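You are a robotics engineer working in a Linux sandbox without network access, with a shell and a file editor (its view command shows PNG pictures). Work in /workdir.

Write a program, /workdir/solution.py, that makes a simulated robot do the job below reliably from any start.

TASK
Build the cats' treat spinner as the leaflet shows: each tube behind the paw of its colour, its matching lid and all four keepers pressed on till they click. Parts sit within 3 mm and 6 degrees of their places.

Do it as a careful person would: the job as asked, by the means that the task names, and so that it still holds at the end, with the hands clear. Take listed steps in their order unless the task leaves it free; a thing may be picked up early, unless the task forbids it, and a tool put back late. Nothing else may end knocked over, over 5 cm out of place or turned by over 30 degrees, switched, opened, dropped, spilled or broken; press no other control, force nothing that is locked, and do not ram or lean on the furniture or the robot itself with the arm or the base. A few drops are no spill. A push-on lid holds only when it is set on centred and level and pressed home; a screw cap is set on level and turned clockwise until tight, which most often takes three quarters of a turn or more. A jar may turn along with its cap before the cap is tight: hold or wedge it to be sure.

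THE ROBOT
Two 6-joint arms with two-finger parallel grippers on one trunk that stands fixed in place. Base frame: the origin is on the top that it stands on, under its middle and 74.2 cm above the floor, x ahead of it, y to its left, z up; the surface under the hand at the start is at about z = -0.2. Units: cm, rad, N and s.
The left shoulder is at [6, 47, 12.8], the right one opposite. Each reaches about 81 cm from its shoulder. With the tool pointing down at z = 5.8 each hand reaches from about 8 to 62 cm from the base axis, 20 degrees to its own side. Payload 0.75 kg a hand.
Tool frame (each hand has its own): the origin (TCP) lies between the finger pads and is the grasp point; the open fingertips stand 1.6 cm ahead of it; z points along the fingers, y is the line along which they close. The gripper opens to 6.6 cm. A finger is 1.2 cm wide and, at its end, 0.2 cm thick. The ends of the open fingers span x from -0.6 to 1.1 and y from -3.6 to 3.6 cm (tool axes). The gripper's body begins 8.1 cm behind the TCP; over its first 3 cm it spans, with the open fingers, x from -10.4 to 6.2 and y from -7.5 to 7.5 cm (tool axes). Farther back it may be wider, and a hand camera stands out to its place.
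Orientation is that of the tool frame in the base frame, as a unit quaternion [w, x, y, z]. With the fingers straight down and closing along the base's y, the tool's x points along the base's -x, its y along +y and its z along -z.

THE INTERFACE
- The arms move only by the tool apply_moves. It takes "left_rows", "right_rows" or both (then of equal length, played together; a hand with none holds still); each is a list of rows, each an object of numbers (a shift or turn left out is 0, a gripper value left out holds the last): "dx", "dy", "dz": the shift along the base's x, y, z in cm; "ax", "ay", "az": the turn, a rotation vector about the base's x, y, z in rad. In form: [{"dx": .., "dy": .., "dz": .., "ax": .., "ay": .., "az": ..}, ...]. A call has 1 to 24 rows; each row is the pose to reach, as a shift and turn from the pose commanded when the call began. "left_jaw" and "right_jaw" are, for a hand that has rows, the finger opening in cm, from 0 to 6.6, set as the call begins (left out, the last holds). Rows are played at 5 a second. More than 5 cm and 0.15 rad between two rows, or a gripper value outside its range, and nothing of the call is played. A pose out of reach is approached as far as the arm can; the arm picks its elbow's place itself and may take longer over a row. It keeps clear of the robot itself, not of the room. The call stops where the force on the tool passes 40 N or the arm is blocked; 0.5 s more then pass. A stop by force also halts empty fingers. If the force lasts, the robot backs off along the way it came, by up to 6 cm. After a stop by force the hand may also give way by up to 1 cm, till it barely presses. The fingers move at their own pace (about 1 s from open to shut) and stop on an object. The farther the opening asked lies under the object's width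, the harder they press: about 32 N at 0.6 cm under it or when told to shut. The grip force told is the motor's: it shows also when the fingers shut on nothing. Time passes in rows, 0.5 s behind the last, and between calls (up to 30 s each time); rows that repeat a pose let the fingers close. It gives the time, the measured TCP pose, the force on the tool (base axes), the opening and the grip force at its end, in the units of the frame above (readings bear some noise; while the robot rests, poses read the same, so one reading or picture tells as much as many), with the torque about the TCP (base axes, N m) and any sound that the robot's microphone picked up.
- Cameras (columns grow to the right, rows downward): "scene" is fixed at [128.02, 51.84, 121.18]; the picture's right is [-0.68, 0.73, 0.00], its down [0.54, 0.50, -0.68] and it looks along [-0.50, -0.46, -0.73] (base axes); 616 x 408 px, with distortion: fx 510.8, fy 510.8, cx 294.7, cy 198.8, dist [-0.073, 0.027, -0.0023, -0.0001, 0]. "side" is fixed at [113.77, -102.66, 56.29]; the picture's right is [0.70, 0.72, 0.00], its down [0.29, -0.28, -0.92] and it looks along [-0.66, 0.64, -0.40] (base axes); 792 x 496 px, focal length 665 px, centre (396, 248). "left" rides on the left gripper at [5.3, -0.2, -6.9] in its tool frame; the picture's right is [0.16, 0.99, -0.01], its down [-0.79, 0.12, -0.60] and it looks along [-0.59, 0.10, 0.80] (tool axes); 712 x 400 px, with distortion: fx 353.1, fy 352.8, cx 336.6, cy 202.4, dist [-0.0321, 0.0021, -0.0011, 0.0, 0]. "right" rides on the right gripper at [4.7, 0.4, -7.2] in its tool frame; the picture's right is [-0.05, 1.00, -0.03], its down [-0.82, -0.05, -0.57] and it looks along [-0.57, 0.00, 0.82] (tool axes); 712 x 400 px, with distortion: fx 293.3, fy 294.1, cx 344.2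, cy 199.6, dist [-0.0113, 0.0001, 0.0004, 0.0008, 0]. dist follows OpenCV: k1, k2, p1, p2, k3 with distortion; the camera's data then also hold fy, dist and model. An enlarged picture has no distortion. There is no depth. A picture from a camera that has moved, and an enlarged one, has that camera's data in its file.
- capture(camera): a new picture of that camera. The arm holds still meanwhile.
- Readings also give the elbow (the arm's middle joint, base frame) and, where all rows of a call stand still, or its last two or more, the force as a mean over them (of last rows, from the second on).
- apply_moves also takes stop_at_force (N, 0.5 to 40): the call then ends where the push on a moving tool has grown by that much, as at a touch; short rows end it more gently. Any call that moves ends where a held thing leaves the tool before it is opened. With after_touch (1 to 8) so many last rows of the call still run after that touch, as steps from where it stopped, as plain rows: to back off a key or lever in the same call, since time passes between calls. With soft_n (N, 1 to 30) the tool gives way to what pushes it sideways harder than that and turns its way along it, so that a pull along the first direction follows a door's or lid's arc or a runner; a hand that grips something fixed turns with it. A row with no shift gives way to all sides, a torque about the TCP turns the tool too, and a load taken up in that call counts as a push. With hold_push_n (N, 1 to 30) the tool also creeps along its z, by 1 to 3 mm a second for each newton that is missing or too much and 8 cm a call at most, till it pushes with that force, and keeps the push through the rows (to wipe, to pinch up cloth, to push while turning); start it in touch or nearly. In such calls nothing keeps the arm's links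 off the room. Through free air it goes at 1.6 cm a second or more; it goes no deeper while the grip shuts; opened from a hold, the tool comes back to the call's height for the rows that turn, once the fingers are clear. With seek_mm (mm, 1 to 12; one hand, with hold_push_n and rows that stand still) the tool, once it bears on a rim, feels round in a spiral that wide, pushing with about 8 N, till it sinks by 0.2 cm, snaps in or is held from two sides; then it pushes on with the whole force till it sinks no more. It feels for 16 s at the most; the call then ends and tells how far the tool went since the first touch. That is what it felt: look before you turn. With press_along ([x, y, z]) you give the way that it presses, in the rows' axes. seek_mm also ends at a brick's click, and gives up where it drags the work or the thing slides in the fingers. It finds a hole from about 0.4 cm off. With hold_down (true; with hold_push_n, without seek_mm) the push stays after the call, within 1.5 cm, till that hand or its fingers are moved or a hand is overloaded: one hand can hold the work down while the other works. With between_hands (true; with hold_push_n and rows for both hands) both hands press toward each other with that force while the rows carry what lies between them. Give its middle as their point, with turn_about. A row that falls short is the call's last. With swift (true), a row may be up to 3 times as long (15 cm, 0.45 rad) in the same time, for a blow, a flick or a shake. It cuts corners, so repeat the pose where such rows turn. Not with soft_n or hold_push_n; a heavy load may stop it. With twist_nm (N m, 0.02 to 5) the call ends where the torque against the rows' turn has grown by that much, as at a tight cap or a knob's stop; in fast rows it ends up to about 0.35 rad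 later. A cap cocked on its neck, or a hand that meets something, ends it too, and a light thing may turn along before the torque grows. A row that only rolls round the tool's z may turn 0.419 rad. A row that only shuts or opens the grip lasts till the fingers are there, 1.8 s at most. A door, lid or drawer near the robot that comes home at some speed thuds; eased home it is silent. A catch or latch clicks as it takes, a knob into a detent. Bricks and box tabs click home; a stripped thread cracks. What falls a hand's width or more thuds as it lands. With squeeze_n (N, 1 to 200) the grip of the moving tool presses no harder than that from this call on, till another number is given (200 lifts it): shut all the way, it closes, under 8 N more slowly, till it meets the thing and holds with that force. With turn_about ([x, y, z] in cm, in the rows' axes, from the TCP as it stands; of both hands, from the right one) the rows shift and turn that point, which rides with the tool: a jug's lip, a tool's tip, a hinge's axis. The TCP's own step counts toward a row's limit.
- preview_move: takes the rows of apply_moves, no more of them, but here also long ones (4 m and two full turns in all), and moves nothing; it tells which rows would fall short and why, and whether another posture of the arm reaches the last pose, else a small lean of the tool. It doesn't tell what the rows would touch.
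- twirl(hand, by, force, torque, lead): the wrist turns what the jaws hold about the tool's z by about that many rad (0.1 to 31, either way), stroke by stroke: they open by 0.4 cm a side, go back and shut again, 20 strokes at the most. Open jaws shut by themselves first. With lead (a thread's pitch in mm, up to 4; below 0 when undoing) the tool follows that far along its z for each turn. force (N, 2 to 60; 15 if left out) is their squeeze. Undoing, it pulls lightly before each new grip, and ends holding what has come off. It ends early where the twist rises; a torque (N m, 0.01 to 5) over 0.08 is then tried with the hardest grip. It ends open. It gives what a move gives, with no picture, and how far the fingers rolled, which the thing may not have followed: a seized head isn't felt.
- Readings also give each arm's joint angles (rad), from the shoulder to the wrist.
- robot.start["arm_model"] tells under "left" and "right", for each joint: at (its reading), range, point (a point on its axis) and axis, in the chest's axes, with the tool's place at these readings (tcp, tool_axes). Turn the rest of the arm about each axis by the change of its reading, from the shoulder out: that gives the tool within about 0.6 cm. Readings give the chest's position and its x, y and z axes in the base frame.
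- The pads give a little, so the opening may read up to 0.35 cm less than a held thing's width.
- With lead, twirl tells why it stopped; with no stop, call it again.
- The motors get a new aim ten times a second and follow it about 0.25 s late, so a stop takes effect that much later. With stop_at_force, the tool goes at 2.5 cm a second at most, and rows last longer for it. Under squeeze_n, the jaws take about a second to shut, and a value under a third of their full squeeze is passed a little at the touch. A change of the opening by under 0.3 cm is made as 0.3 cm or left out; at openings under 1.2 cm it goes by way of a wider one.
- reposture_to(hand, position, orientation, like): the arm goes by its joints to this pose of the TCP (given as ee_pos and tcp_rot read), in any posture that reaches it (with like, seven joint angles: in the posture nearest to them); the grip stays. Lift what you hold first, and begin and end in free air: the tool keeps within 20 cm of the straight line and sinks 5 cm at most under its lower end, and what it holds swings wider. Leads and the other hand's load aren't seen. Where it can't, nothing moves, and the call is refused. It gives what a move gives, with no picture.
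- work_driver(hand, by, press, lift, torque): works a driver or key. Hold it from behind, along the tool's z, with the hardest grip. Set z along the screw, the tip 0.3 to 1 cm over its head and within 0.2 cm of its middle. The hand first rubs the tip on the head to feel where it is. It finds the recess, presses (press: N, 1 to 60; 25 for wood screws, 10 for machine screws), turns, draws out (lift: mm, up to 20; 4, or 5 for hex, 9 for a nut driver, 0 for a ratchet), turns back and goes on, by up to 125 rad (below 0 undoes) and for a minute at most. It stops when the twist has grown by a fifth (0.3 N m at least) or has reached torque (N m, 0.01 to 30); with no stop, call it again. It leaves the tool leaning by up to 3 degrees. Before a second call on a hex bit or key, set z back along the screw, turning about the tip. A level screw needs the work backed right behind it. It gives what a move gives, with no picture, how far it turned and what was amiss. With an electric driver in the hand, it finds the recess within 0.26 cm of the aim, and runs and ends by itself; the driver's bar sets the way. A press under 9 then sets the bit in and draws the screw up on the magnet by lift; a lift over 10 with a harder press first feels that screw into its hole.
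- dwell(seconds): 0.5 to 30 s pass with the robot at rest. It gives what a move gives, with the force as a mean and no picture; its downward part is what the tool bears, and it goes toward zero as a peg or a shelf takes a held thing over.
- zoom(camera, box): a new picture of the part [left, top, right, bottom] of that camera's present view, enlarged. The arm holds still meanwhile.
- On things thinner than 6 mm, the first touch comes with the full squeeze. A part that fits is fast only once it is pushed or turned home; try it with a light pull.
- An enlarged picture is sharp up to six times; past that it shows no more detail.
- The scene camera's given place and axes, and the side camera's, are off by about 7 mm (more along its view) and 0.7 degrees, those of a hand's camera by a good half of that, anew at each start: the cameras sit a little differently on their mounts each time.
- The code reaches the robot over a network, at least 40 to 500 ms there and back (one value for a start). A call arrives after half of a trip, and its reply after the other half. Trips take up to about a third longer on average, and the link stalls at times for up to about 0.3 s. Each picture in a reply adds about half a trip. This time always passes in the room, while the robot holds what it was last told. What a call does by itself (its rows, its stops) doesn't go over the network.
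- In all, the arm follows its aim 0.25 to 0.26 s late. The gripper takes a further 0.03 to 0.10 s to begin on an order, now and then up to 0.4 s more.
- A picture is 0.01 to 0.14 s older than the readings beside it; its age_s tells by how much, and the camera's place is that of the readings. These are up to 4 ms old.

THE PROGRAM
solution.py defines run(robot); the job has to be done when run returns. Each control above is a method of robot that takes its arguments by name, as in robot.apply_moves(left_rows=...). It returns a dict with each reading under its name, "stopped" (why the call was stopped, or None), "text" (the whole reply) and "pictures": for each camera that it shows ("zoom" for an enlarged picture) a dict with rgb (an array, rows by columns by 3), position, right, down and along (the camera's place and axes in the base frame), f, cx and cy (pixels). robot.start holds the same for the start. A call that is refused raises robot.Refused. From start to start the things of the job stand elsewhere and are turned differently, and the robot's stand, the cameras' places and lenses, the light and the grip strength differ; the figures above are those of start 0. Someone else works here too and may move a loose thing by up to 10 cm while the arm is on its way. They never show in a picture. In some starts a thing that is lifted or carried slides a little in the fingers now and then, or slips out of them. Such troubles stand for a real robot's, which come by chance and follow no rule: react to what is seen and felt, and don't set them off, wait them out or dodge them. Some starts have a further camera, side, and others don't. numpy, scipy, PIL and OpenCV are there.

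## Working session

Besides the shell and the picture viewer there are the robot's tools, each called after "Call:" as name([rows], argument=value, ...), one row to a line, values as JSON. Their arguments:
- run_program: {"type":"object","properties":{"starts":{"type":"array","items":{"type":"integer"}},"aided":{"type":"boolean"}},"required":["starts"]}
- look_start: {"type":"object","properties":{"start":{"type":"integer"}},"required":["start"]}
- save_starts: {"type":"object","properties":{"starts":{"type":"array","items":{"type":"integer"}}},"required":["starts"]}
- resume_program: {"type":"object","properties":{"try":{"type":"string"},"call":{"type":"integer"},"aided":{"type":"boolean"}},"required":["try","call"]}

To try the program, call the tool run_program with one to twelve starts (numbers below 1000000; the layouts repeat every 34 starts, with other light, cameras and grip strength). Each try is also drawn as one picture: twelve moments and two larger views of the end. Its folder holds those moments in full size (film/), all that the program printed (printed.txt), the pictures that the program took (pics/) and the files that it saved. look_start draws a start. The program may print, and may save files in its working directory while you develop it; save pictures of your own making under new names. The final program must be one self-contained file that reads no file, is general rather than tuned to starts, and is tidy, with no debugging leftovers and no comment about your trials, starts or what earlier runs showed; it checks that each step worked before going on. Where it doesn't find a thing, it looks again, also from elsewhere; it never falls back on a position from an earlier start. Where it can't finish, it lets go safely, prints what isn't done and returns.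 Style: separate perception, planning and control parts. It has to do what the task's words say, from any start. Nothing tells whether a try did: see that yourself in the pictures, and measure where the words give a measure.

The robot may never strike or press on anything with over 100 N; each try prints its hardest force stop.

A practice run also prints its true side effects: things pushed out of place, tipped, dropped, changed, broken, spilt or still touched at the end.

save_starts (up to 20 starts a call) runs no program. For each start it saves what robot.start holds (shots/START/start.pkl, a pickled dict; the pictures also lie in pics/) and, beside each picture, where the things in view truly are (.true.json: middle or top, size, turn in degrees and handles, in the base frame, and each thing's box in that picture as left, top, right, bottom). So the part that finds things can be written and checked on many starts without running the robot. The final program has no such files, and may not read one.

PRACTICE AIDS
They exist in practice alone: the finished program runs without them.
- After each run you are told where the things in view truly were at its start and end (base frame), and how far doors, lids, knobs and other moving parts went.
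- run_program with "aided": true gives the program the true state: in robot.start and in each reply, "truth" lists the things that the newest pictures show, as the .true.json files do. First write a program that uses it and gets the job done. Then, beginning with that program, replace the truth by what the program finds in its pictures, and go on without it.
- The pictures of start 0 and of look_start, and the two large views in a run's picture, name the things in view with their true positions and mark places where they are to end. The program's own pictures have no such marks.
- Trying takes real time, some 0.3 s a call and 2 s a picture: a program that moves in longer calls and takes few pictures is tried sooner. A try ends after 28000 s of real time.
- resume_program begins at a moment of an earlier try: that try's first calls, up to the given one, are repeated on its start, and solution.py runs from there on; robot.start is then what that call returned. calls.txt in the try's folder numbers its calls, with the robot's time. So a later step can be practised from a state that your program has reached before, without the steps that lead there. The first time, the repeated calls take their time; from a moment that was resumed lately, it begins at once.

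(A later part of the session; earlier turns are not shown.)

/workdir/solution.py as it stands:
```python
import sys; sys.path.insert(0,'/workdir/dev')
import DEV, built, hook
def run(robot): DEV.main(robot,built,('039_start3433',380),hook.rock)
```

```bash
cd /workdir; cat src/50_planning.py
```

```text
# ======================================================================================
# Planning
# ======================================================================================

STAND_OFF, CRUISING_HEIGHT = 5.0, 18.5
TILTS = np.array([0, 12, 24, 33, 42, 50, 60, 75, 90, 105, 120, 132, 138, 147, 162]) * DEG
DEPTHS = {"upright": BOARD_TOP - SOCKET_FLOOR, "tube": SLOT_DEPTH, "keeper": TONGUE_SIZE[2],
          "lid": LID_DEPTH}
DETOURS = {"upright": 3.0, "tube": 1.5, "keeper": 1.5, "lid": 1.5}  # the cost of a stopover
BEARABLE = {"tube": 3.5, "lid": 2.3}  # the most that the way to a seat should cost
CRAMPS = ((0.8, np.inf), (2, np.inf), (3.1, 10), (3.8, 1.5), (4.6, 0.8), (6, 0.4), (8, 0.2),
          (11, 0.1))  # what it costs a spot that something stands this far from it
EITHER_HAND = [("left", "right")] * 4 + [("left",), ("right",)]
LIFTS = {kind: depth + 2 for kind, depth in DEPTHS.items()}
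ENTRIES = {  # the degrees by which a part tips along the board's axes; its steps: ahead, up, tipped
    "upright": ((5, 2, 0), [(-0.25, 0.4, 1), (-0.25, -0.28, 1), (0.35, -0.38, 1), (0.05, -1, 0)]),
    "tube": ((5, 0, 0), [(-0.25, 0.6, 1), (-0.25, -0.15, 1), (0.25, -0.25, 1), (0.1, -0.8, 0)]),
    "keeper": ((0, 0, 0), [(0, 0.35, 0), (0, -0.7, 0)]),
    "lid": ((0, 8, 0), [(0.45, 0.7, 1), (0.45, 0.1, 1), (-0.3, 0, 1), (-0.2, -0.4, 0),
                        (0, -0.7, 0)])}
CORNERS = np.array([(1, 1, 0), (-1, -1, 0), (1, -1, 0), (-1, 1, 0)])


@dataclass(eq=False)
class Seat:
    """A place for a part: on the board, or on the part in another seat."""
    kind: str
    tone: str
    offset: np.ndarray
    base: "Seat" = None
    part: Body = None
    depot: np.ndarray = None
    clicked: bool = False
    steps: int = 0
    presses: int = 0

    @property
    def done(self):
        return self.part is not None and (self.clicked or self.kind not in PRESSED)

    def frame(self, board):
        return Frame(pose(board.size * self.offset), self.base.part if self.base else board)

    def on_board(self, board):
        return pose(board.size * (self.offset + (self.base.offset if self.base else 0)))

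    def takes(self, part):
        return (part.kind, part.shape.tone) == (self.kind, self.tone)

    def holds(self, part, board):
        """Whether the part lies in this seat."""
        miss = inverse(self.frame(board).world) @ part.world
        twist = wrap(heading(miss[:, 0]), 2 * np.pi / SYMMETRY[self.kind])
        slant = abs(miss[2, 0]) if self.kind == "tube" else lean(miss)
        return self.takes(part) and length(miss[:3, 3]) < 0.45 and max(slant, abs(twist)) < 9 * DEG


def leaflet_seats(board, paws):
    """All seats in the leaflet's order; each row is filled from its far end."""
    axle = SOCKET_FLOOR + UPRIGHT_SIZE[2] - SLOT_DEPTH + PIN_RADIUS
    uprights = [Seat("upright", "wood", (k - 1.5) * PITCH * X + SOCKET_FLOOR * Z) for k in range(4)]
    tubes = [Seat("tube", colour, (k - 1) * PITCH * X + axle * Z) for k, colour in enumerate(paws)]
    for row in (uprights, tubes):
        row.sort(key=lambda seat: -length(seat.frame(board).place - SHOULDERS["right"]))
    keepers = [Seat("keeper", "dark", UPRIGHT_SIZE[2] * Z, seat) for seat in uprights]
    lids = [Seat("lid", seat.tone, (TUBE_HEIGHT - AXLE_HEIGHT - LID_DEPTH) * Z, seat)
            for seat in tubes]
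    return uprights + tubes + keepers + lids


@dataclass
class Grasps:
    """Tool poses in a part's axes, ordered by azimuth, with the widths between the pads."""
    tools: np.ndarray
    widths: np.ndarray
    costs: np.ndarray


@dataclass
class Transfer:
    """One hand takes a part by a grasp and puts it at a goal."""
    part: Body
    side: str
    grasp: np.ndarray
    width: float
    goal: np.ndarray
    final: bool
    cost: float


def pinches(kind, across):
    """Where fingertips can take a part: width, range of heights, lead past its axis, and cost."""
    if kind == "upright":
        width, lead = (UPRIGHT_SIZE[0], 1.2) if across else (UPRIGHT_SIZE[1], 0.33)
        return [(width, low, low + 1, lead, 0.1 * low) for low in (3.4, 5, 7, 9, 11)]
    if kind == "tube":
        return [(2 * TUBE_RADIUS, low, low + 1, 0.8, cost)
                for low, cost in ((2.1, 0.3), (1.3, 0), (-1, 0.3))]
    if kind == "keeper":
        return [(CAP_SIZE[0], 0.5, 1.1, 0.35, 0.3) if across else (CAP_SIZE[1], 0.15, 1.1, 0.35, 0)]
    return [(2 * LID_RADIUS, 0.3, 1.1, 0.65, 0)]


def slant_costs(tools):
    tilt = np.arccos(np.clip(-tools[..., 2, 2], -1, 1))
    return np.where(tilt < 92 * DEG, 0.5 * tilt ** 2 + np.minimum(tilt, 1.2) ** 4, np.inf)


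def grasps_on(part, palm):
    count, found = 24 if part.kind in ("tube", "lid") else 4, []
    for k, tilt in itertools.product(range(count), np.r_[TILTS, -TILTS[1:]]):
        azimuth, sine = 2 * np.pi * k / count, np.sin(tilt)
        for width, low, high, lead, cost in pinches(part.kind, across=k % 2):
            height = (part.size * low + abs(sine) / 2 if abs(tilt) < 91 * DEG
                      else part.size * high - abs(sine) / 2)
            tip = turns(Z, azimuth) @ (lead * sine, 0, height)
            tool = tilted_tool(tip, azimuth, tilt) @ pose(-FINGER_TIP * Z)
            fingers = carry(tool, finger_skin(part.size * width + 0.5)) / part.size
            skin = carry(inverse(tool), part.size * part.shape.skin)
            if palm.distance(skin).min() < 0.8 or part.shape.distance(fingers).min() < 0.15:
                cost = np.inf
            found.append((tool, part.size * width, cost + 0.8 * (tilt < 0)))
    return Grasps(*map(np.array, zip(*found)))


def grasps_on_board(board):
    """The board is taken by the wood between two empty sockets."""
    found = []
    for k, azimuth, tilt in itertools.product((-1, 0, 1), (-90 * DEG, 90 * DEG), TILTS[:4]):
        tip = board.size * np.array([k * PITCH, 0, BOARD_TOP]) - 0.9 * Z
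        tool = tilted_tool(tip + np.sin(tilt) * np.sign(azimuth) * Y, azimuth, tilt)
        found.append((tool @ pose(-FINGER_TIP * Z), board.size * (PITCH - 1.5), 2 * tilt ** 2 + 0.6 * abs(k)))
    return Grasps(*map(np.array, zip(*found)))


def grasp_in(hand):
    """The grasp that a hand has, in all the turns that leave the part looking the same."""
    count = SYMMETRY[hand.held.kind]
    tools = [rest(0, Z, 360 * k / count) @ inverse(hand.held.world) @ hand.tool.world
             for k in range(count)]
    return Grasps(np.array(tools), np.full(count, hand.width), np.zeros(count))


def touches_on(part):
    """Fingertips on top of a keeper, or on a lid on either side of its hole."""
    top, opening = part.size * part.shape.high[2], 2.3 if part.kind == "lid" else 0.0
    found = [(tilted_tool((top + 0.5 * np.sin(tilt)) * Z, azimuth, tilt)
              @ pose(-FINGER_TIP * Z), opening, tilt ** 2)
             for azimuth, tilt in itertools.product(np.arange(24) * 15 * DEG, TILTS[:6])]
    return Grasps(*map(np.array, zip(*found)))


FINGER_SKIN = np.unique(finger_shape(1).skin, axis=0)


def finger_skin(opening):
    one = FINGER_SKIN + np.multiply.outer(opening / 2, Y)[..., None, :]
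    return np.concatenate([one, one * (1, -1, 1)], axis=-2)


def spread(frames, points):
    """Points, carried by each of many frames."""
    return points @ np.swapaxes(frames[:, :3, :3], 1, 2) + frames[:, None, :3, 3]


def crowding(room, least, ample):
    return np.where(room < least, np.inf, 2 * ramp(room, ample, least) ** 2)


def stations_of(tools, kind):
    """Where a tool is as it grips, when it has lifted the part, and as it comes or goes."""
    return np.array([tools, pose(LIFTS.get(kind, 0) * Z) @ tools, tools @ pose(-STAND_OFF * Z),
                     tools @ pose(-1.5 * Z)])


def strain(postures):
    """Joints near their ends cost, as do a stretched elbow and a rolled wrist."""
    return (crowding(joint_room(postures), 0.04, 0.35) + ramp(postures[..., 2], 1.05, 0.5) ** 2
            + 0.03 * postures[..., 5] ** 2)


def cheapest(transfers):
    return min(transfers, key=lambda transfer: transfer.cost)


def costs_to_go(stopovers, putting, detour):
    """From the grasps' costs at stopovers and at a seat: the cheapest way on from each."""
    in_hand, remaining = putting.min(axis=1), []
    for _ in range(3):
        remaining = [detour + (costs.min(axis=1) + in_hand).min() for costs in stopovers]
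        for costs, onward in zip(stopovers, remaining):
            in_hand = np.minimum(in_hand, costs.min(axis=1) + onward)
    return remaining


class Planner:
    """Chooses grasps, stopovers and routes. The more doubt it has, the more its choices vary."""

    def __init__(self, scene):
        self.scene, self.known_grasps, self.doubt = scene, {}, 0
        self.random = np.random.default_rng(0)

    def grasps(self, part):
        if part.kind not in self.known_grasps:
            self.known_grasps[part.kind] = grasps_on(part, self.scene.hands["right"].palm.shape)
        return self.known_grasps[part.kind]

    def obstacles(self, *but):
        return [TRUNK] + [thing for thing in self.scene.things
                          if thing not in but and self.scene.table in thing.lineage()]

    def clearance(self, points, obstacles, enough=4.0):
        """For each set of points, how near it comes to the table or to an obstacle."""
        flat = points.reshape(-1, 3)
        gaps = np.minimum(flat[:, 2] - self.scene.table.place[2], enough)
        low, high = points.min(axis=1), points.max(axis=1)
        for thing in obstacles:
            skin = thing.skin()
            least, most = skin.min(axis=0) - enough, skin.max(axis=0) + enough
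            sets = np.all((high > least) & (low < most), axis=1)
            near = np.flatnonzero(np.repeat(sets, points.shape[1]))
            near = near[np.all((flat[near] > least) & (flat[near] < most), axis=1)]
            if len(near):
                gaps[near] = np.minimum(gaps[near], thing.distance(flat[near]))
        return gaps.reshape(points.shape[:2]).min(axis=1)

    def link_clearance(self, side, postures, obstacles):
        frames = link_poses(side, postures)
        skins = [spread(frames[k], shape.skin) for k, shape in LINK_SHAPES.items()]
        return self.clearance(np.concatenate(skins, axis=1), obstacles)

    def room(self, hand, postures, load, obstacles):
        """How near the arm, or the points that ride on its tool, come to anything."""
        skins = spread(hand.errors.tools(postures), np.r_[hand.palm.shape.skin, load])
        return np.minimum(self.clearance(skins, obstacles),
                          self.link_clearance(hand.side, postures, obstacles))

    def hand_costs(self, stations, openings, obstacles, live):
        """How cramped the fingers and the palm are along the stations of the live grasps."""
        costs = np.where(live, 0, np.inf)
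        for tools, share in zip(stations, (1, 0.2, 0.2, 0.2)):
            live = np.isfinite(costs)
            fingers = spread(tools[live], finger_skin(openings[live]))
            costs[live] += share * crowding(self.clearance(fingers, obstacles, 1), 0.02, 0.6) / 2
            live = np.isfinite(costs)
            palms = spread(tools[live], self.scene.hands["right"].palm.shape.skin)
            costs[live] += share * crowding(self.clearance(palms, obstacles, 2), 0.4, 2.0)
        return costs

    def grasp_costs(self, part, grasps, place, obstacles, play=0.4):
        """For both hands and each grasp, how awkward it is with the part at this place."""
        stations = stations_of(place @ grasps.tools, part.kind)
        postures = [hand.errors.postures(stations) for hand in self.scene.hands.values()]
        costs = (grasps.costs + slant_costs(stations[0])) / 2 + strain(np.array(postures)).max(axis=1)
        costs += self.random.uniform(0, 0.3 * min(self.doubt, 4), costs.shape)
        costs += self.hand_costs(stations, grasps.widths + play, obstacles,
                                 np.isfinite(costs).any(axis=0))
        for side, own, joints in zip(SHOULDERS, costs, postures):
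            live = np.isfinite(own)
            room = [self.link_clearance(side, joints[k, live], obstacles) for k in (0, 2)]
            own[live] += crowding(np.minimum(*room), 0.8, 3.0)
        return costs.reshape(2, SYMMETRY[part.kind], -1)

    def transfer(self, part, grasps, taking, putting, goal, final=True):
        """The best transfer, given the grasps' costs at its two ends."""
        costs = taking.min(axis=1) + putting.min(axis=1)
        side, k = np.unravel_index(costs.argmin(), costs.shape)
        take, put = (ends[side, :, k].argmin() * costs.shape[1] + k for ends in (taking, putting))
        return Transfer(part, list(SHOULDERS)[side], grasps.tools[take], grasps.widths[take],
                        goal @ grasps.tools[put] @ inverse(grasps.tools[take]), final, costs[side, k])

    def holds(self, part):
        """The grasps by which a part can be moved from where it is, and their costs."""
        hand = self.scene.holder
        if hand and hand.held is part:
            costs = np.full((2, SYMMETRY[part.kind], 1), np.inf)
            costs[list(SHOULDERS).index(hand.side), 0] = 0
            return grasp_in(hand), costs
        grasps = self.grasps(part)
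        return grasps, self.grasp_costs(part, grasps, part.world, self.obstacles(part), 0.7)

    def reach_costs(self, hand, points, obstacles):
        """How awkward it is for a hand to bring its fingertips to each of many points."""
        azimuths, tilts = heading((points - SHOULDERS[hand.side]).T), TILTS[[0, 2, 3, 4, 5, 6]]
        tools = np.array([tilted_tool(point, azimuth, tilt)
                          for point, azimuth in zip(points, azimuths) for tilt in tilts])
        postures = hand.errors.postures(tools.reshape(-1, 4, 4))
        costs = strain(postures) + slant_costs(tools.reshape(-1, 4, 4))
        live = np.isfinite(costs)
        costs[live] += crowding(self.room(hand, postures[live], [-8 * Z], obstacles), 0.8, 3.0)
        return costs.reshape(-1, len(tilts)).min(axis=1)

    def free_spots(self, part, wishes, aside):
        """For each wish, a level spot that these hands reach, and how cramped it is."""
        scene, obstacles = self.scene, self.obstacles(part)
        hull = ConvexHull(np.vstack([thing.skin()[:, :2] for thing in obstacles])).equations
        spots = np.array(list(itertools.product(range(27, 66), range(-60, 60), [0.0])))
        spots = spots[np.all(spots[:, :2] @ hull[:, :2].T + hull[:, 2] < -2, axis=1)]
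        spots[:, 2] = scene.table.place[2] + scene.floor(spots)
        level = np.ptp(scene.floor(spots[:, None] + disc(Z, 2.3)), axis=1) < 0.1
        spots = spots[level & (scene.board.distance(spots) > (5 if aside else -np.inf))]
        cramp = 0.015 * length(spots - scene.board.place)
        for camera in scene.cameras:
            hidden = [thing.hides(spots + 1.2 * Z, camera.place) for thing in obstacles]
            cramp += 0.4 * (np.any(hidden, axis=0) | ~camera.covers(spots))
        for radius, cost in CRAMPS:
            ring = spots[:, None] + disc(Z, radius, (0.5, 4, 8))
            cramp[self.clearance(ring, obstacles, 1) < 0.4] += cost
        spots, cramp, chosen = spots[np.isfinite(cramp)], cramp[np.isfinite(cramp)], []
        height = max(np.ptp(part.shape.skin[:, 2]), 2)
        reaches = {side: self.reach_costs(hand, spots + height * Z, obstacles)
                   for side, hand in scene.hands.items()}
        for wish in wishes:
            costs = cramp + sum(reaches[side] for side in wish)
            if np.isfinite(costs).any():
                chosen.append((spots[costs.argmin()], cramp[costs.argmin()]))
                cramp[length(spots - spots[costs.argmin()]) < 4.5] = np.inf
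        return chosen

    def stopovers(self, part, wishes, aside=False):
        """Poses in which a part can be put down (aside: off the board), and what each costs."""
        quarter_turns = np.digitize(lean(part.world) / DEG, (25, 135))
        ways, places, cramps = RESTS[part.kind][:1 + quarter_turns], [], []
        for (spot, cramp), way in itertools.product(self.free_spots(part, wishes, aside), ways):
            poses = np.array(part.resting(way, spot, 45))
            skins = spread(poses, part.size * part.shape.skin) + 0.5 * Z
            for place in poses[self.clearance(skins, self.obstacles(part), 1) > 0.35]:
                places.append(place)
                cramps.append(cramp)
        return places, 0.3 * (np.array(cramps) - min(cramps, default=0))

    @contextlib.contextmanager
    def imagining(self, seats):
        """Within it, the scene is as it will be once these seats are filled."""
        scene, parts = self.scene, {}
        for seat in seats:
            for part in list(filter(seat.takes, scene.loose_parts))[:not seat.part]:
                parts[part] = part.local
                part.parent, part.local = scene.board, seat.on_board(scene.board)
        try:
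            yield
        finally:
            for part, local in parts.items():
                part.parent, part.local = scene.table, local

    def depot(self, part, seat, earlier):
        """Where to lay a part ready now, if the spinner will later bar its way between the arms."""
        goal, grasps = self.scene.board.world @ seat.on_board(self.scene.board), self.grasps(part)
        with self.imagining(earlier), contextlib.suppress(Trouble):
            if self.next_transfer([part], goal).cost - self.holds(part)[1].min() < BEARABLE[part.kind]:
                return None
        places, costs = self.stopovers(part, [("right",)] * 8, aside=True)
        for filled in ([], earlier):
            with self.imagining(filled):
                costs += np.array([self.grasp_costs(part, grasps, place, self.obstacles(part))[1].min()
                                   for place in places])
        DEV.note('depot', np.min(costs), places[np.argmin(costs)][:3, 3])
        return places[np.argmin(costs)] if np.isfinite(costs).any() else None

    def next_transfer(self, parts, seat):
        """The first leg of the best way to bring one of the parts to a seat, or to put it by."""
        usual, holds = self.grasps(parts[0]), {part: self.holds(part) for part in parts}
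        part = min(parts, key=lambda part: holds[part][1].min() + 3 * lean(part.world))
        (grasps, taking), obstacles, legs = holds[part], self.obstacles(part), []
        if seat is not None:
            putting = direct = self.grasp_costs(part, usual, seat, obstacles)
            if grasps is not usual:
                direct = self.grasp_costs(part, grasps, seat, obstacles)
            legs = [self.transfer(each, *holds[each], direct, seat) for each in parts]
            DEV.note('plan', part.kind, 'take', taking.min(axis=(1, 2)), 'put', putting.min(axis=(1, 2)), 'direct', cheapest(legs).cost)
        detour = DETOURS[part.kind] + 1.5 * (grasps is not usual)
        if not legs or cheapest(legs).cost > taking.min() + putting.min() + detour:
            places, cramps = self.stopovers(part, EITHER_HAND, aside=seat is None)
            regrasps = [self.grasp_costs(part, usual, place, obstacles) for place in places]
            remaining = (map(lean, places) if seat is None
                         else costs_to_go(regrasps, putting, detour))
            for place, cramp, there, onward in zip(places, cramps, regrasps, remaining):
                if grasps is not usual:
                    there = self.grasp_costs(part, grasps, place, obstacles)
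                legs.append(self.transfer(part, grasps, taking, there, place, False))
                legs[-1].cost += cramp + onward
        if not legs or np.isinf(cheapest(legs).cost):
            raise Trouble(f"no hand can bring the {part.kind} to its place")
        return cheapest(legs)

    def in_place(self, part, grasps):
        """The best of some ways to touch a part where it is."""
        costs = self.grasp_costs(part, grasps, part.world, self.obstacles(part))
        if np.isinf(costs.min()):
            raise Trouble(f"no hand can get at the {part.kind}")
        return self.transfer(part, grasps, costs, costs, part.world)

    def arm_costs(self, hand, tools, lift, obstacles):
        """How awkward tool poses are for an arm's joints, and for its links among tall things."""
        costs = strain(hand.errors.postures(pose(lift * Z) @ tools))
        tall = [thing for thing in obstacles if thing.skin()[:, 2].max() > 16]
        live = np.isfinite(costs)
        for batch in np.array_split(np.argwhere(live), 1 + live.sum() // 3000):
            postures = hand.errors.postures(tools[tuple(batch.T)])
            costs[tuple(batch.T)] += crowding(self.link_clearance(hand.side, postures, tall), 1.2, 3.5)
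        return costs

    def seat_strains(self, places):
        """For many poses of the board, how awkward its keepers and lids would be to put on."""
        board, total = self.scene.board, 0
        shapes = {kind: shape for row in KIT.values() for kind, shape, _ in row}
        built = [Body(seat.kind, shapes[seat.kind], seat.on_board(board), board, board.size)
                 for seat in leaflet_seats(board, COLOURS)]
        for k, part in enumerate(built):
            if part.kind in PRESSED:
                grasps = self.grasps(part)
                costs = grasps.costs + slant_costs(grasps.tools) + self.hand_costs(
                    stations_of(part.world @ grasps.tools, part.kind), grasps.widths + 0.4,
                    built[:k], grasps.tools[:, 2, 2] < -0.6) + (grasps.tools[:, 2, 2] > -0.7)
                tools = places[:, None] @ (part.local @ grasps.tools[np.isfinite(costs)])
                detours = {"left": 7} if part.kind == "keeper" else {"right": 1.5}
                total += np.min([
                    (self.arm_costs(hand, tools, LIFTS[part.kind], self.obstacles(board))
                     + costs[np.isfinite(costs)]).min(axis=1, initial=12) + detours.get(side, 0)
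                    for side, hand in self.scene.hands.items()], axis=0) ** 1.5
        return total

    def board_transfer(self, origin):
        """The slide that brings all of the board's seats well within reach, if it needs one."""
        board = self.scene.board
        others, handles = self.obstacles(board), grasps_on_board(board)
        steps = np.array(list(itertools.product(np.arange(-12, 4, 1.5), np.arange(-12, 7, 1.5),
                                                [0], [0], [0], np.arange(-54, 55, 9) * DEG)))
        ways = np.array([[moved(board.world, share * step) for step in steps] for share in (0, 0.5, 1)])
        rim = board.size * board.shape.pieces[::3, :3] * (1, 1, 0) + 1.2 * Z
        gaps = np.array([self.clearance(spread(way, rim), others, 1.2) for way in ways])
        free = gaps.min(axis=0) >= np.minimum(gaps[0], 1.15)
        places, stays = ways[-1, free], ~steps[free].any(axis=1)
        away = np.array([difference(origin, place) for place in places])
        extent = np.maximum(length(away[:, :3]) / 4.6, np.abs(away[:, 5]) / (28 * DEG))
        hopes = 0.7 * ~stays + 0.4 * extent + 1.0 * (extent > 1) + self.seat_strains(places)
        taking = self.grasp_costs(board, handles, board.world, others)
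        best = Transfer(board, "", None, 0, None, False, hopes[stays][0])
        DEV.note('board stays', best.cost)
        for k in np.argsort(hopes):
            if hopes[k] >= best.cost:
                break
            putting = self.grasp_costs(board, handles, places[k], others)
            slide = self.transfer(board, handles, taking, putting, places[k])
            slide.cost = hopes[k] + 0.2 * slide.cost
            best = cheapest([best, slide])
        DEV.note('board plan', best.cost, best.final and difference(board.world, best.goal)[[0, 1, 5]] * [1, 1, 57])
        return best if best.final else None

    def viewpoint(self, side, place):
        """A posture in which a hand's camera has a place in view, clear of the fingers."""
        hand, azimuth = self.scene.hands[side], heading(place - SHOULDERS[side])
        choices = np.array(list(itertools.product(np.arange(-5, 55, 5) * DEG, (28, 34, 40))))
        sight = turn(-14 * DEG * Y) @ Z
        tools = np.array([tilted_tool(place, azimuth, tilt) @ pose(-hand.camera.local[:3, 3] - far * sight)
                          for tilt, far in choices])
        postures = hand.errors.postures(tools)
        room = self.room(hand, postures, finger_skin(WIDEST), self.obstacles())
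        costs = strain(postures) + crowding(room, 3, 4) + choices[:, 0] + 0.03 * np.abs(choices[:, 1] - 34)
        return postures[costs.argmin()] if np.isfinite(costs.min()) else None

    def opening(self, part, tool, width):
        """How far to open round a part: as much room inside the fingers as outside."""
        if part is self.scene.board:
            return min(width + 0.8, WIDEST)
        openings = np.minimum(width + np.arange(0.6, 2.3, 0.2), WIDEST)
        room = self.clearance(carry(tool, finger_skin(openings)), self.obstacles(part), 1)
        return float(openings[np.minimum((openings - width) / 2, room + 2 * (room > room[0] - 0.01)).argmax()])

    def entry(self, hand, mouth, attempt):
        """Poses that dip one edge of the held part into a seat, slide it home and right it."""
        axes, (tilts, steps) = self.scene.board.world[:3, :3], ENTRIES[hand.held.kind]
        outward, ways = np.sign((mouth[:3, 3] - SHOULDERS[hand.side]) @ axes), []
        for tilt in np.roll(CORNERS, -attempt, axis=0) * outward * tilts:
            forward, swing = axes @ np.sign(tilt), axes @ np.cross(Z, tilt * DEG)
            ways.append([moved(mouth, np.r_[ahead * forward + up * Z, tipped * swing])
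                         for ahead, up, tipped in steps])
        postures = hand.errors.postures(np.array(ways) @ inverse(hand.held.world) @ hand.tool.world)
        return ways[np.argmin(strain(postures).max(axis=1) + 0.6 * np.arange(len(ways)))]

    def route(self, hand, end, opening):
        """Postures that lead a hand, with what it holds, to another posture through free air."""
        ends = np.array([hand.joints, end])
        other = next(other for other in self.scene.hands.values() if other is not hand)
        obstacles = self.obstacles() + other.bodies
        load = finger_skin(opening)
        if hand.held:
            load = np.r_[load, carry(inverse(hand.tool.world), hand.held.skin())]

        def toll(first, second):
            """The lengths of straight legs; where room is short they count many times over."""
            spans = length((first - second) * LEVERS)
            postures = np.linspace(first, second, 4 + int(spans.max() / 2.2)).reshape(-1, 6)
            rooms = self.room(hand, postures, load, obstacles)
            away = length(hand.errors.tools(postures)[:, None, :3, 3] - tools[:, :3, 3])
            least = np.minimum((np.minimum(slack, 0.8) + 0.08 * away).min(axis=1) - 0.35, 1.2)
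            weights = np.where(rooms < least, np.inf, 1 + 12 * ramp(rooms, 3.5, 0.5) ** 2)
            return (spans + 0.01) * weights.reshape(-1, spans.size).mean(axis=0)

        def exits(tool, posture):
            """Ways out of a posture; on long trips, those that rise over all parts cost less."""
            shifts = self.random.uniform((-0.8, -0.8, 0.2), (0.8, 0.8, 1.3), (40, 3))
            shifts *= np.linspace(2, 22, 40)[:, None]
            straight = np.kron((3, 6, 9, 12, 15, 18), np.c_[Z, -tool[:3, 2]]).T
            vias = hand.errors.postures([shifted(tool, shift) for shift in np.r_[shifts, straight]])
            vias = np.r_[vias, vias[:20], np.tile(posture, (8, 1))]
            vias[-28:, 1] -= self.random.uniform(0.08, 0.35, 28)
            vias = np.r_[[posture], within_range(vias, 0.1)]
            lowest = spread(hand.errors.tools(vias), load)[..., 2].min(axis=1)
            return vias, toll(vias, posture) + 4 * trip * np.maximum(CRUISING_HEIGHT - lowest, 0)

        tools, slack = hand.errors.tools(ends), self.room(hand, ends, load, obstacles)
        trip = ramp(length((hand.joints - end) * LEVERS), 5, 15)
        (outs, out_tolls), (ins, in_tolls) = map(exits, tools, ends)
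        hopes = out_tolls[:, None] + in_tolls + length((outs[:, None] - ins) * LEVERS)
        best, way = np.inf, None
        for _ in range(150):
            i, k = np.unravel_index(hopes.argmin(), hopes.shape)
            if hopes[i, k] >= best:
                break
            total = out_tolls[i] + in_tolls[k] + toll(outs[i], ins[k])[0]
            if total < best:
                best, way = total, [outs[i]] * bool(i) + [ins[k]] * bool(k) + [end]
            hopes[i] += 3
            hopes[:, k] += 3
            hopes[i, k] = np.inf
        if way is None:
            raise Trouble("there is no free way for the arm")
        DEV.note('  route', _, len(way), slack, best)
        return way
```

```bash
cd /workdir; cat dev/hook.py | tail -120; cat dev/mk dev/build.py; cat src/60_drive.py
```

```text
import DEV
from built import *
def survey(robot):
    job=Job(robot); job.survey(); DEV.checkpoint(job)
    for p in job.scene.of_kind(*RESTS): DEV.note('part',p.kind,DEV.true(job.scene,p))
class Stop(Exception): pass
def tokeeper(robot):
    job=Job(robot); job.survey(); adv=Job.advance
    def a(s,seat):
        if seat.kind=='keeper': raise Stop
        adv(s,seat)
    Job.advance=a
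    try: job.work()
    except Stop: pass
    Job.advance=adv; rock(job)
def show(job,part,tag):
    scene=job.scene; v=scene.far_views(disc(part.place,5,(0,5))); T=DEV.truth
    k=min([t for t in T if 'keeper' in t['name']],key=lambda t:length(part.centre-t['centre']))
    from lib import montage
    DEV.count+=1; cv2.imwrite(f'look/{DEV.count:03d}.jpg',np.hstack([cv2.resize(x.rgb[...,::-1].astype("uint8"),(480,310)) for x in v]))
    print(tag,DEV.count,k['centre'],k['tilt'],[(t['centre'],t['yaw'],t['tilt'],t['foot_top_z']) for t in T if 'tray' in t['name'] and t['centre'][1]<0],job.scene.hands['right'].width)
def rock(job):
    sk,scene=job.skills,job.scene; tray=scene.trays['right']; DEV.quiet=True; DEV.record=lambda *a:0
    K=[k for k in scene.of_kind('keeper') if abs(k.world[:3,0]@tray.world[:3,0])>.95]
    for part,amp in zip(K,(20,32)):
      try:
        g=job.planner.grasps(part); g=Grasps(g.tools,g.widths,g.costs+9*(g.widths<3))
        tr=job.planner.in_place(part,g); drive=sk.grip(tr); hand=drive.hand; place=hand.tool.world@inverse(tr.grasp)
        hand.grip.believe(pose(PAD),0,0); part.attach(hand.grip,place); hand.held=part
        print('EXP',tray.own(part.place),np.arccos(-tr.grasp[2,2])/DEG); show(job,part,'grip')
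        at=lambda a,h: shifted(place@rest(-.8,X,a)@pose(.8*Z),h*Z)
        for k in range(10):
            sk.bring(drive,at(amp*(-1)**k,.6+.1*k),1); show(job,part,k)
        sk.bring(drive,at(0,2.2),1); show(job,part,'up')
        sk.let_down(drive,shifted(place,-4*X-.05*Z))
      except Trouble as e: print('T',e); job.recover()
def rock(job):
    sk,scene=job.skills,job.scene; tray=scene.trays['right']; DEV.quiet=True; DEV.record=lambda *a:0
    K=[k for k in scene.of_kind('keeper') if abs(k.world[:3,0]@tray.world[:3,0])>.95]
    for part,across in zip(K,(0,1)):
      try:
        g=job.planner.grasps(part); g=Grasps(g.tools,g.widths,g.costs+9*((g.widths<3)!=across))
        tr=job.planner.in_place(part,g); drive=sk.grip(tr); hand=drive.hand; place=hand.tool.world@inverse(tr.grasp)
        hand.grip.believe(pose(PAD),0,0); part.attach(hand.grip,place); hand.held=part
        print('EXP',tray.own(part.place),np.arccos(-tr.grasp[2,2])/DEG); show(job,part,'grip')
        at=lambda a,h: shifted(place@pose(-np.sign(a)*.9*Y)@rest(0,X,a)@pose(np.sign(a)*.9*Y),h*Z)
        for a in (30,-30,42,-42,52,-52):
            for s in (.5,1): sk.bring(drive,at(a*s,.1),1)
            show(job,part,a)
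            sk.bring(drive,at(0,.9),1); show(job,part,0)
        sk.bring(drive,at(0,2.5),1); show(job,part,'up')
        sk.let_down(drive,shifted(place,-2*X+.3*Z))
      except Trouble as e:
        print('T',e,DEV.extra(drive.reply)); show(job,part,'T'); sk.release(drive,scene.table) 
      job.recover()
def show(job,part,tag):
    scene=job.scene; v=scene.cameras[-1].view(disc(part.place,5,(0,5))); T=DEV.truth
    k=min([t for t in T if 'keeper' in t['name']],key=lambda t:length(part.centre-t['centre'])); t=[t for t in T if 'tray' in t['name'] and t['centre'][1]<0][0]
    global Z0
    if tag=='grip': Z0=k['centre'][2],t['centre'][2]
    print(f"[{tag}: k{k['tilt']} t{t['tilt']} up{k['centre'][2]-Z0[0]:.1f} x{k['centre'][2]-Z0[0]-1.41*(t['centre'][2]-Z0[1]):.1f}]",end=' ')
A=[(0,12*(-1)**k,.8+.1*k) for k in range(10)]
C=[(20,0,.5),(-20,0,.7),(30,0,.9),(-30,0,1.1),(38,0,1.3),(-38,0,1.4),(0,0,1.5),(0,20,1.6),(0,-20,1.7),(0,20,1.8),(0,-20,1.9)]
A=[(0,12*(-1)**k,.6+.1*k) for k in range(12)]
H=lambda a: 1.75-(.75*np.cos(a*DEG)-.43)/np.sin(a*DEG)
A=[(a*(-1)**k,0,H(a)) for k,a in enumerate((18,22,26,30,34,38,42,45,48,48,50,50))]
C=[(a*(-1)**k,0,H(a)+.4) for k,a in enumerate((18,26,33,40,40,44,44,44,44))]
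PAT=[A,C]
def rock(job):
    sk,scene=job.skills,job.scene; tray=scene.trays['right']; DEV.quiet=True; DEV.record=lambda *a:0
    K=[k for k in scene.of_kind('keeper') if abs(k.world[:3,0]@tray.world[:3,0])>.95]
    for part,pat in zip(K,PAT):
      try:
        g=job.planner.grasps(part); g=Grasps(g.tools,g.widths,g.costs+9*(g.widths<3))
        tr=job.planner.in_place(part,g); drive=sk.grip(tr); hand=drive.hand; place=hand.tool.world@inverse(tr.grasp)
        hand.grip.believe(pose(PAD),0,0); part.attach(hand.grip,place); hand.held=part
        print('\nEXP',tray.own(part.place),place[:3,0],hand.joints); show(job,part,'grip')
        for a,b,h in pat+[(0,0,2),(0,0,3)]:
            sk.bring(drive,shifted(place@pose(-1.4*Z,turn(np.array([a,b,0])*DEG))@pose(1.4*Z),h*Z),1); show(job,part,f'{a:.0f} {b:.0f}')
        sk.bring(drive,shifted(place,-3.5*X+2.6*Z),1); sk.let_down(drive,shifted(place,-3.5*X+.3*Z))
      except Trouble as e:
        print('T',e,DEV.extra(drive.reply))
        if scene.holder: return
      job.recover()
#!/bin/bash
# mk RUN CALL HOOK
echo "import sys; sys.path.insert(0,'/workdir/dev')
import DEV, built, hook
def run(robot): DEV.main(robot,built,('$1',$2),hook.$3)" > /workdir/solution.py
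"""build.py dev [run call] | final"""
import glob,sys,re
src='\n\n'.join(open(f).read() for f in sorted(glob.glob('/workdir/src/*.py')))
open('/workdir/dev/built.py','w').write(src.replace('import cv2\n','import cv2, DEV\n',1))
if sys.argv[1]=='final':
    open('/workdir/solution.py','w').write(''.join(l for l in src.splitlines(True) if not l.lstrip().startswith('DEV.')))
elif sys.argv[1]=='dev':
    res=(sys.argv[2],int(sys.argv[3])) if sys.argv[3:] else None
    open('/workdir/solution.py','w').write(f"import sys; sys.path.insert(0,'/workdir/dev')\nimport DEV, built\ndef run(robot): DEV.main(robot,built,{res})\n")
# ======================================================================================
# Control: driving an arm
# ======================================================================================

def way_to(start, end, shift, twist):
    """Poses on the straight way from one pose to another, no farther apart than told."""
    step = difference(start, end)
    count = 1 + int(max(length(step[:3]) / shift, length(step[3:]) / twist))
    return [moved(start, step * (k + 1) / count) for k in range(count)]


class Drive:
    """Moves one arm. Its joints lag their aims, each way by its own amount, which is learnt."""

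    USUAL_LAGS = 1e-3 * np.array([[-5, -33, -18, -3, -5, -3], [4, -8, -3, 1, -1, 3]])
    SCATTER = 1e-3 * np.array([1.5, 2.5, 3.5, 1, 1, 1])
    WEIGHTS = np.array([1, 1, 0.35, 4, 4, 4])
    STIFFNESS = 100 * np.array([225, 225, 225, 60, 72, 30])

    def __init__(self, robot, scene, side):
        self.robot, self.scene, self.side, self.hand = robot, scene, side, scene.hands[side]
        self.aim, self.aim_is_sure, self.reply = self.hand.reading, False, robot.start
        self.clicked = False
        self.lags = self.USUAL_LAGS.copy()

    def call(self, control, **arguments):
        self.reply = getattr(self.robot, control)(**arguments)
        for hand in self.scene.hands.values():
            hand.read(self.reply)
        self.clicked |= any(sound in self.reply["text"].partition("heard")[2] for sound in ("snap", "click"))
        DEV.called(self, control, arguments)

    def play(self, aims, jaw=None, **options):
        """Plays poses as rows."""
        if jaw is not None:
            options[f"{self.side}_jaw"] = float(min(jaw, WIDEST))
        aims = [aim for leg in zip([self.aim, *aims], aims) for aim in way_to(*leg, 4.8, 0.14)]
        for first in range(0, len(aims), 16):
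            batch = aims[first:first + 16]
            rows = [dict(zip(("dx", "dy", "dz", "ax", "ay", "az"), difference(self.aim, aim).tolist()))
                    for aim in batch]
            self.call("apply_moves", **{f"{self.side}_rows": rows}, **options)
            hitch = self.reply["stopped"] or "out of reach" in self.reply["text"]
            self.aim = self.hand.reading if hitch else batch[-1]
            self.aim_is_sure &= not hitch
            if self.hand.held and self.hand.width < 0.8:
                raise Trouble(f"the {self.hand.held.kind} has slipped out of the fingers")
            if hitch:
                raise Trouble(f"the {self.side} arm did not get to the end of its way")

    def lag_scale(self, joints):
        """The shoulder lags the more, the farther out the arm's weight hangs."""
        elbow, wrist = (length((frame[:3, 3] - SHOULDERS[self.side])[:2])
                        for frame in link_poses(self.side, joints)[1:3])
        return np.array([1, (elbow + 2 * wrist) / 115, 1, 1, 1, 1])

    def lag(self, joints, change=np.zeros(6)):
        """How far the aims must lie off the joints for these to move so, or to rest."""
        share = 0.5 + 0.5 * np.sign(change) * (np.abs(change) * LEVERS > 0.03)
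        return self.lag_scale(joints) * (self.lags[0] + share * (self.lags[1] - self.lags[0]))

    def sync(self):
        """Sets the aim anew where a stop has left it uncertain. Needs free air."""
        if not self.aim_is_sure:
            joints = self.hand.joints + self.lag(self.hand.joints)
            aim = tool_pose(self.side, joints)
            try:
                self.call("reposture_to", hand=self.side, position=aim[:3, 3].tolist(),
                          orientation=np.roll(Rotation.from_matrix(aim[:3, :3]).as_quat(), 1).tolist(),
                          like=np.insert(joints * READING_SIGNS[self.side], 2, 0).tolist())
            except self.robot.Refused as refusal:
                DEV.note('refused', refusal)
                return
            self.aim, self.aim_is_sure = aim, True

    def follow(self, postures, pace=4.0, free=True, **options):
        """Goes through postures, given as joint readings, by about the pace in each row."""
        aims = []
        postures = [nearest_joints(self.side, tool_pose(self.side, each)) for each in postures]
        for start, end in zip([self.hand.joints, *postures], postures):
            change = end - start
            way = tool_pose(self.side, np.linspace(start, end, 6))[:, :3, 3]
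            rows = 1 + int(max(length(np.diff(way, axis=0)).sum() / pace, np.abs(change).max() / 0.12))
            aims.extend(at + self.lag(at, change) for at in np.linspace(start, end, rows + 1)[bool(aims):])
        self.play(tool_pose(self.side, np.array(aims)), **options)
        if free:
            miss = np.clip(end - self.hand.joints, -0.015, 0.015) / self.lag_scale(end)
            self.lags += miss * np.where([change < -1e-3, change > 1e-3], 0.3, 0.15)
            self.lags = np.clip(np.sort(self.lags, axis=0), self.USUAL_LAGS - 0.015, self.USUAL_LAGS + 0.015)

    def slide(self, tool, pace=1.5, **options):
        """Goes straight to a true pose of the tool."""
        way = way_to(self.hand.tool.world, tool, 2, 0.2)
        self.follow([self.hand.joints_for(at) for at in way], pace, **options)

    def slopes(self, tool, point):
        """How far a point on the tool is from where a pose puts it, and how the joints move it."""
        here = self.hand.tool.world
        return (self.WEIGHTS * difference(here @ pose(point), tool @ pose(point)),
                self.WEIGHTS[:, None] * joint_rates(self.side, self.hand.joints, carry(here, point)))

    def settle(self, tool, point=PAD, tolerance=0.1, tries=8):
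        """Corrects, with few joints, until a point on the tool lies where this pose puts it."""
        choices = np.array(list(itertools.product((0, 1), repeat=6))[1:])
        for _ in range(tries):
            miss, rates = self.slopes(tool, point)
            if length(miss) < tolerance:
                break
            changes = np.linalg.pinv(rates * choices[:, None]) @ miss
            scatter = length(rates.T) * (self.SCATTER * choices + 0.1 * np.abs(changes))
            costs = length(changes @ rates.T - miss) ** 2 + 0.5 * length(scatter) ** 2
            self.follow([self.hand.joints + changes[costs.argmin()]], 1.0)
        DEV.note('  settle', _, difference(self.hand.tool.world @ pose(point), tool @ pose(point)) * [1, 1, 1, 57, 57, 57])

    def press(self, point, direction):
        """Pushes through a point, harder and harder, till something clicks or gives way."""
        start, hold = self.hand.reading, carry(inverse(self.hand.tool.world), point)
        levers = joint_rates(self.side, self.hand.joints, carry(start, hold))[:3]
        strain, sunk = direction @ levers / self.STIFFNESS, 0.0
        for force in (4, 9, 14, 18, 22, 26, 30):
            joints = solve_joints(self.side, shifted(start, sunk * direction))
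            aim = tool_pose(self.side, joints + self.lag(joints, 10 * strain) + force * strain)
            self.play(way_to(self.aim, aim, 0.25, 0.1) + [aim])
            sunk = (carry(self.hand.reading, hold) - carry(start, hold)) @ direction
            if self.clicked or sunk > 0.6:
                break
        DEV.note('  press', force, self.clicked, self.reply[self.side + '_force'], carry(self.hand.reading, hold) - carry(start, hold))
        self.relax()

    def relax(self):
        """Brings the aim to where the arm is, so that it bears on nothing."""
        if self.aim_is_sure:
            self.follow([self.hand.joints], free=False)

    def set_jaw(self, opening, **options):
        self.play([self.aim], jaw=opening, **options)
```

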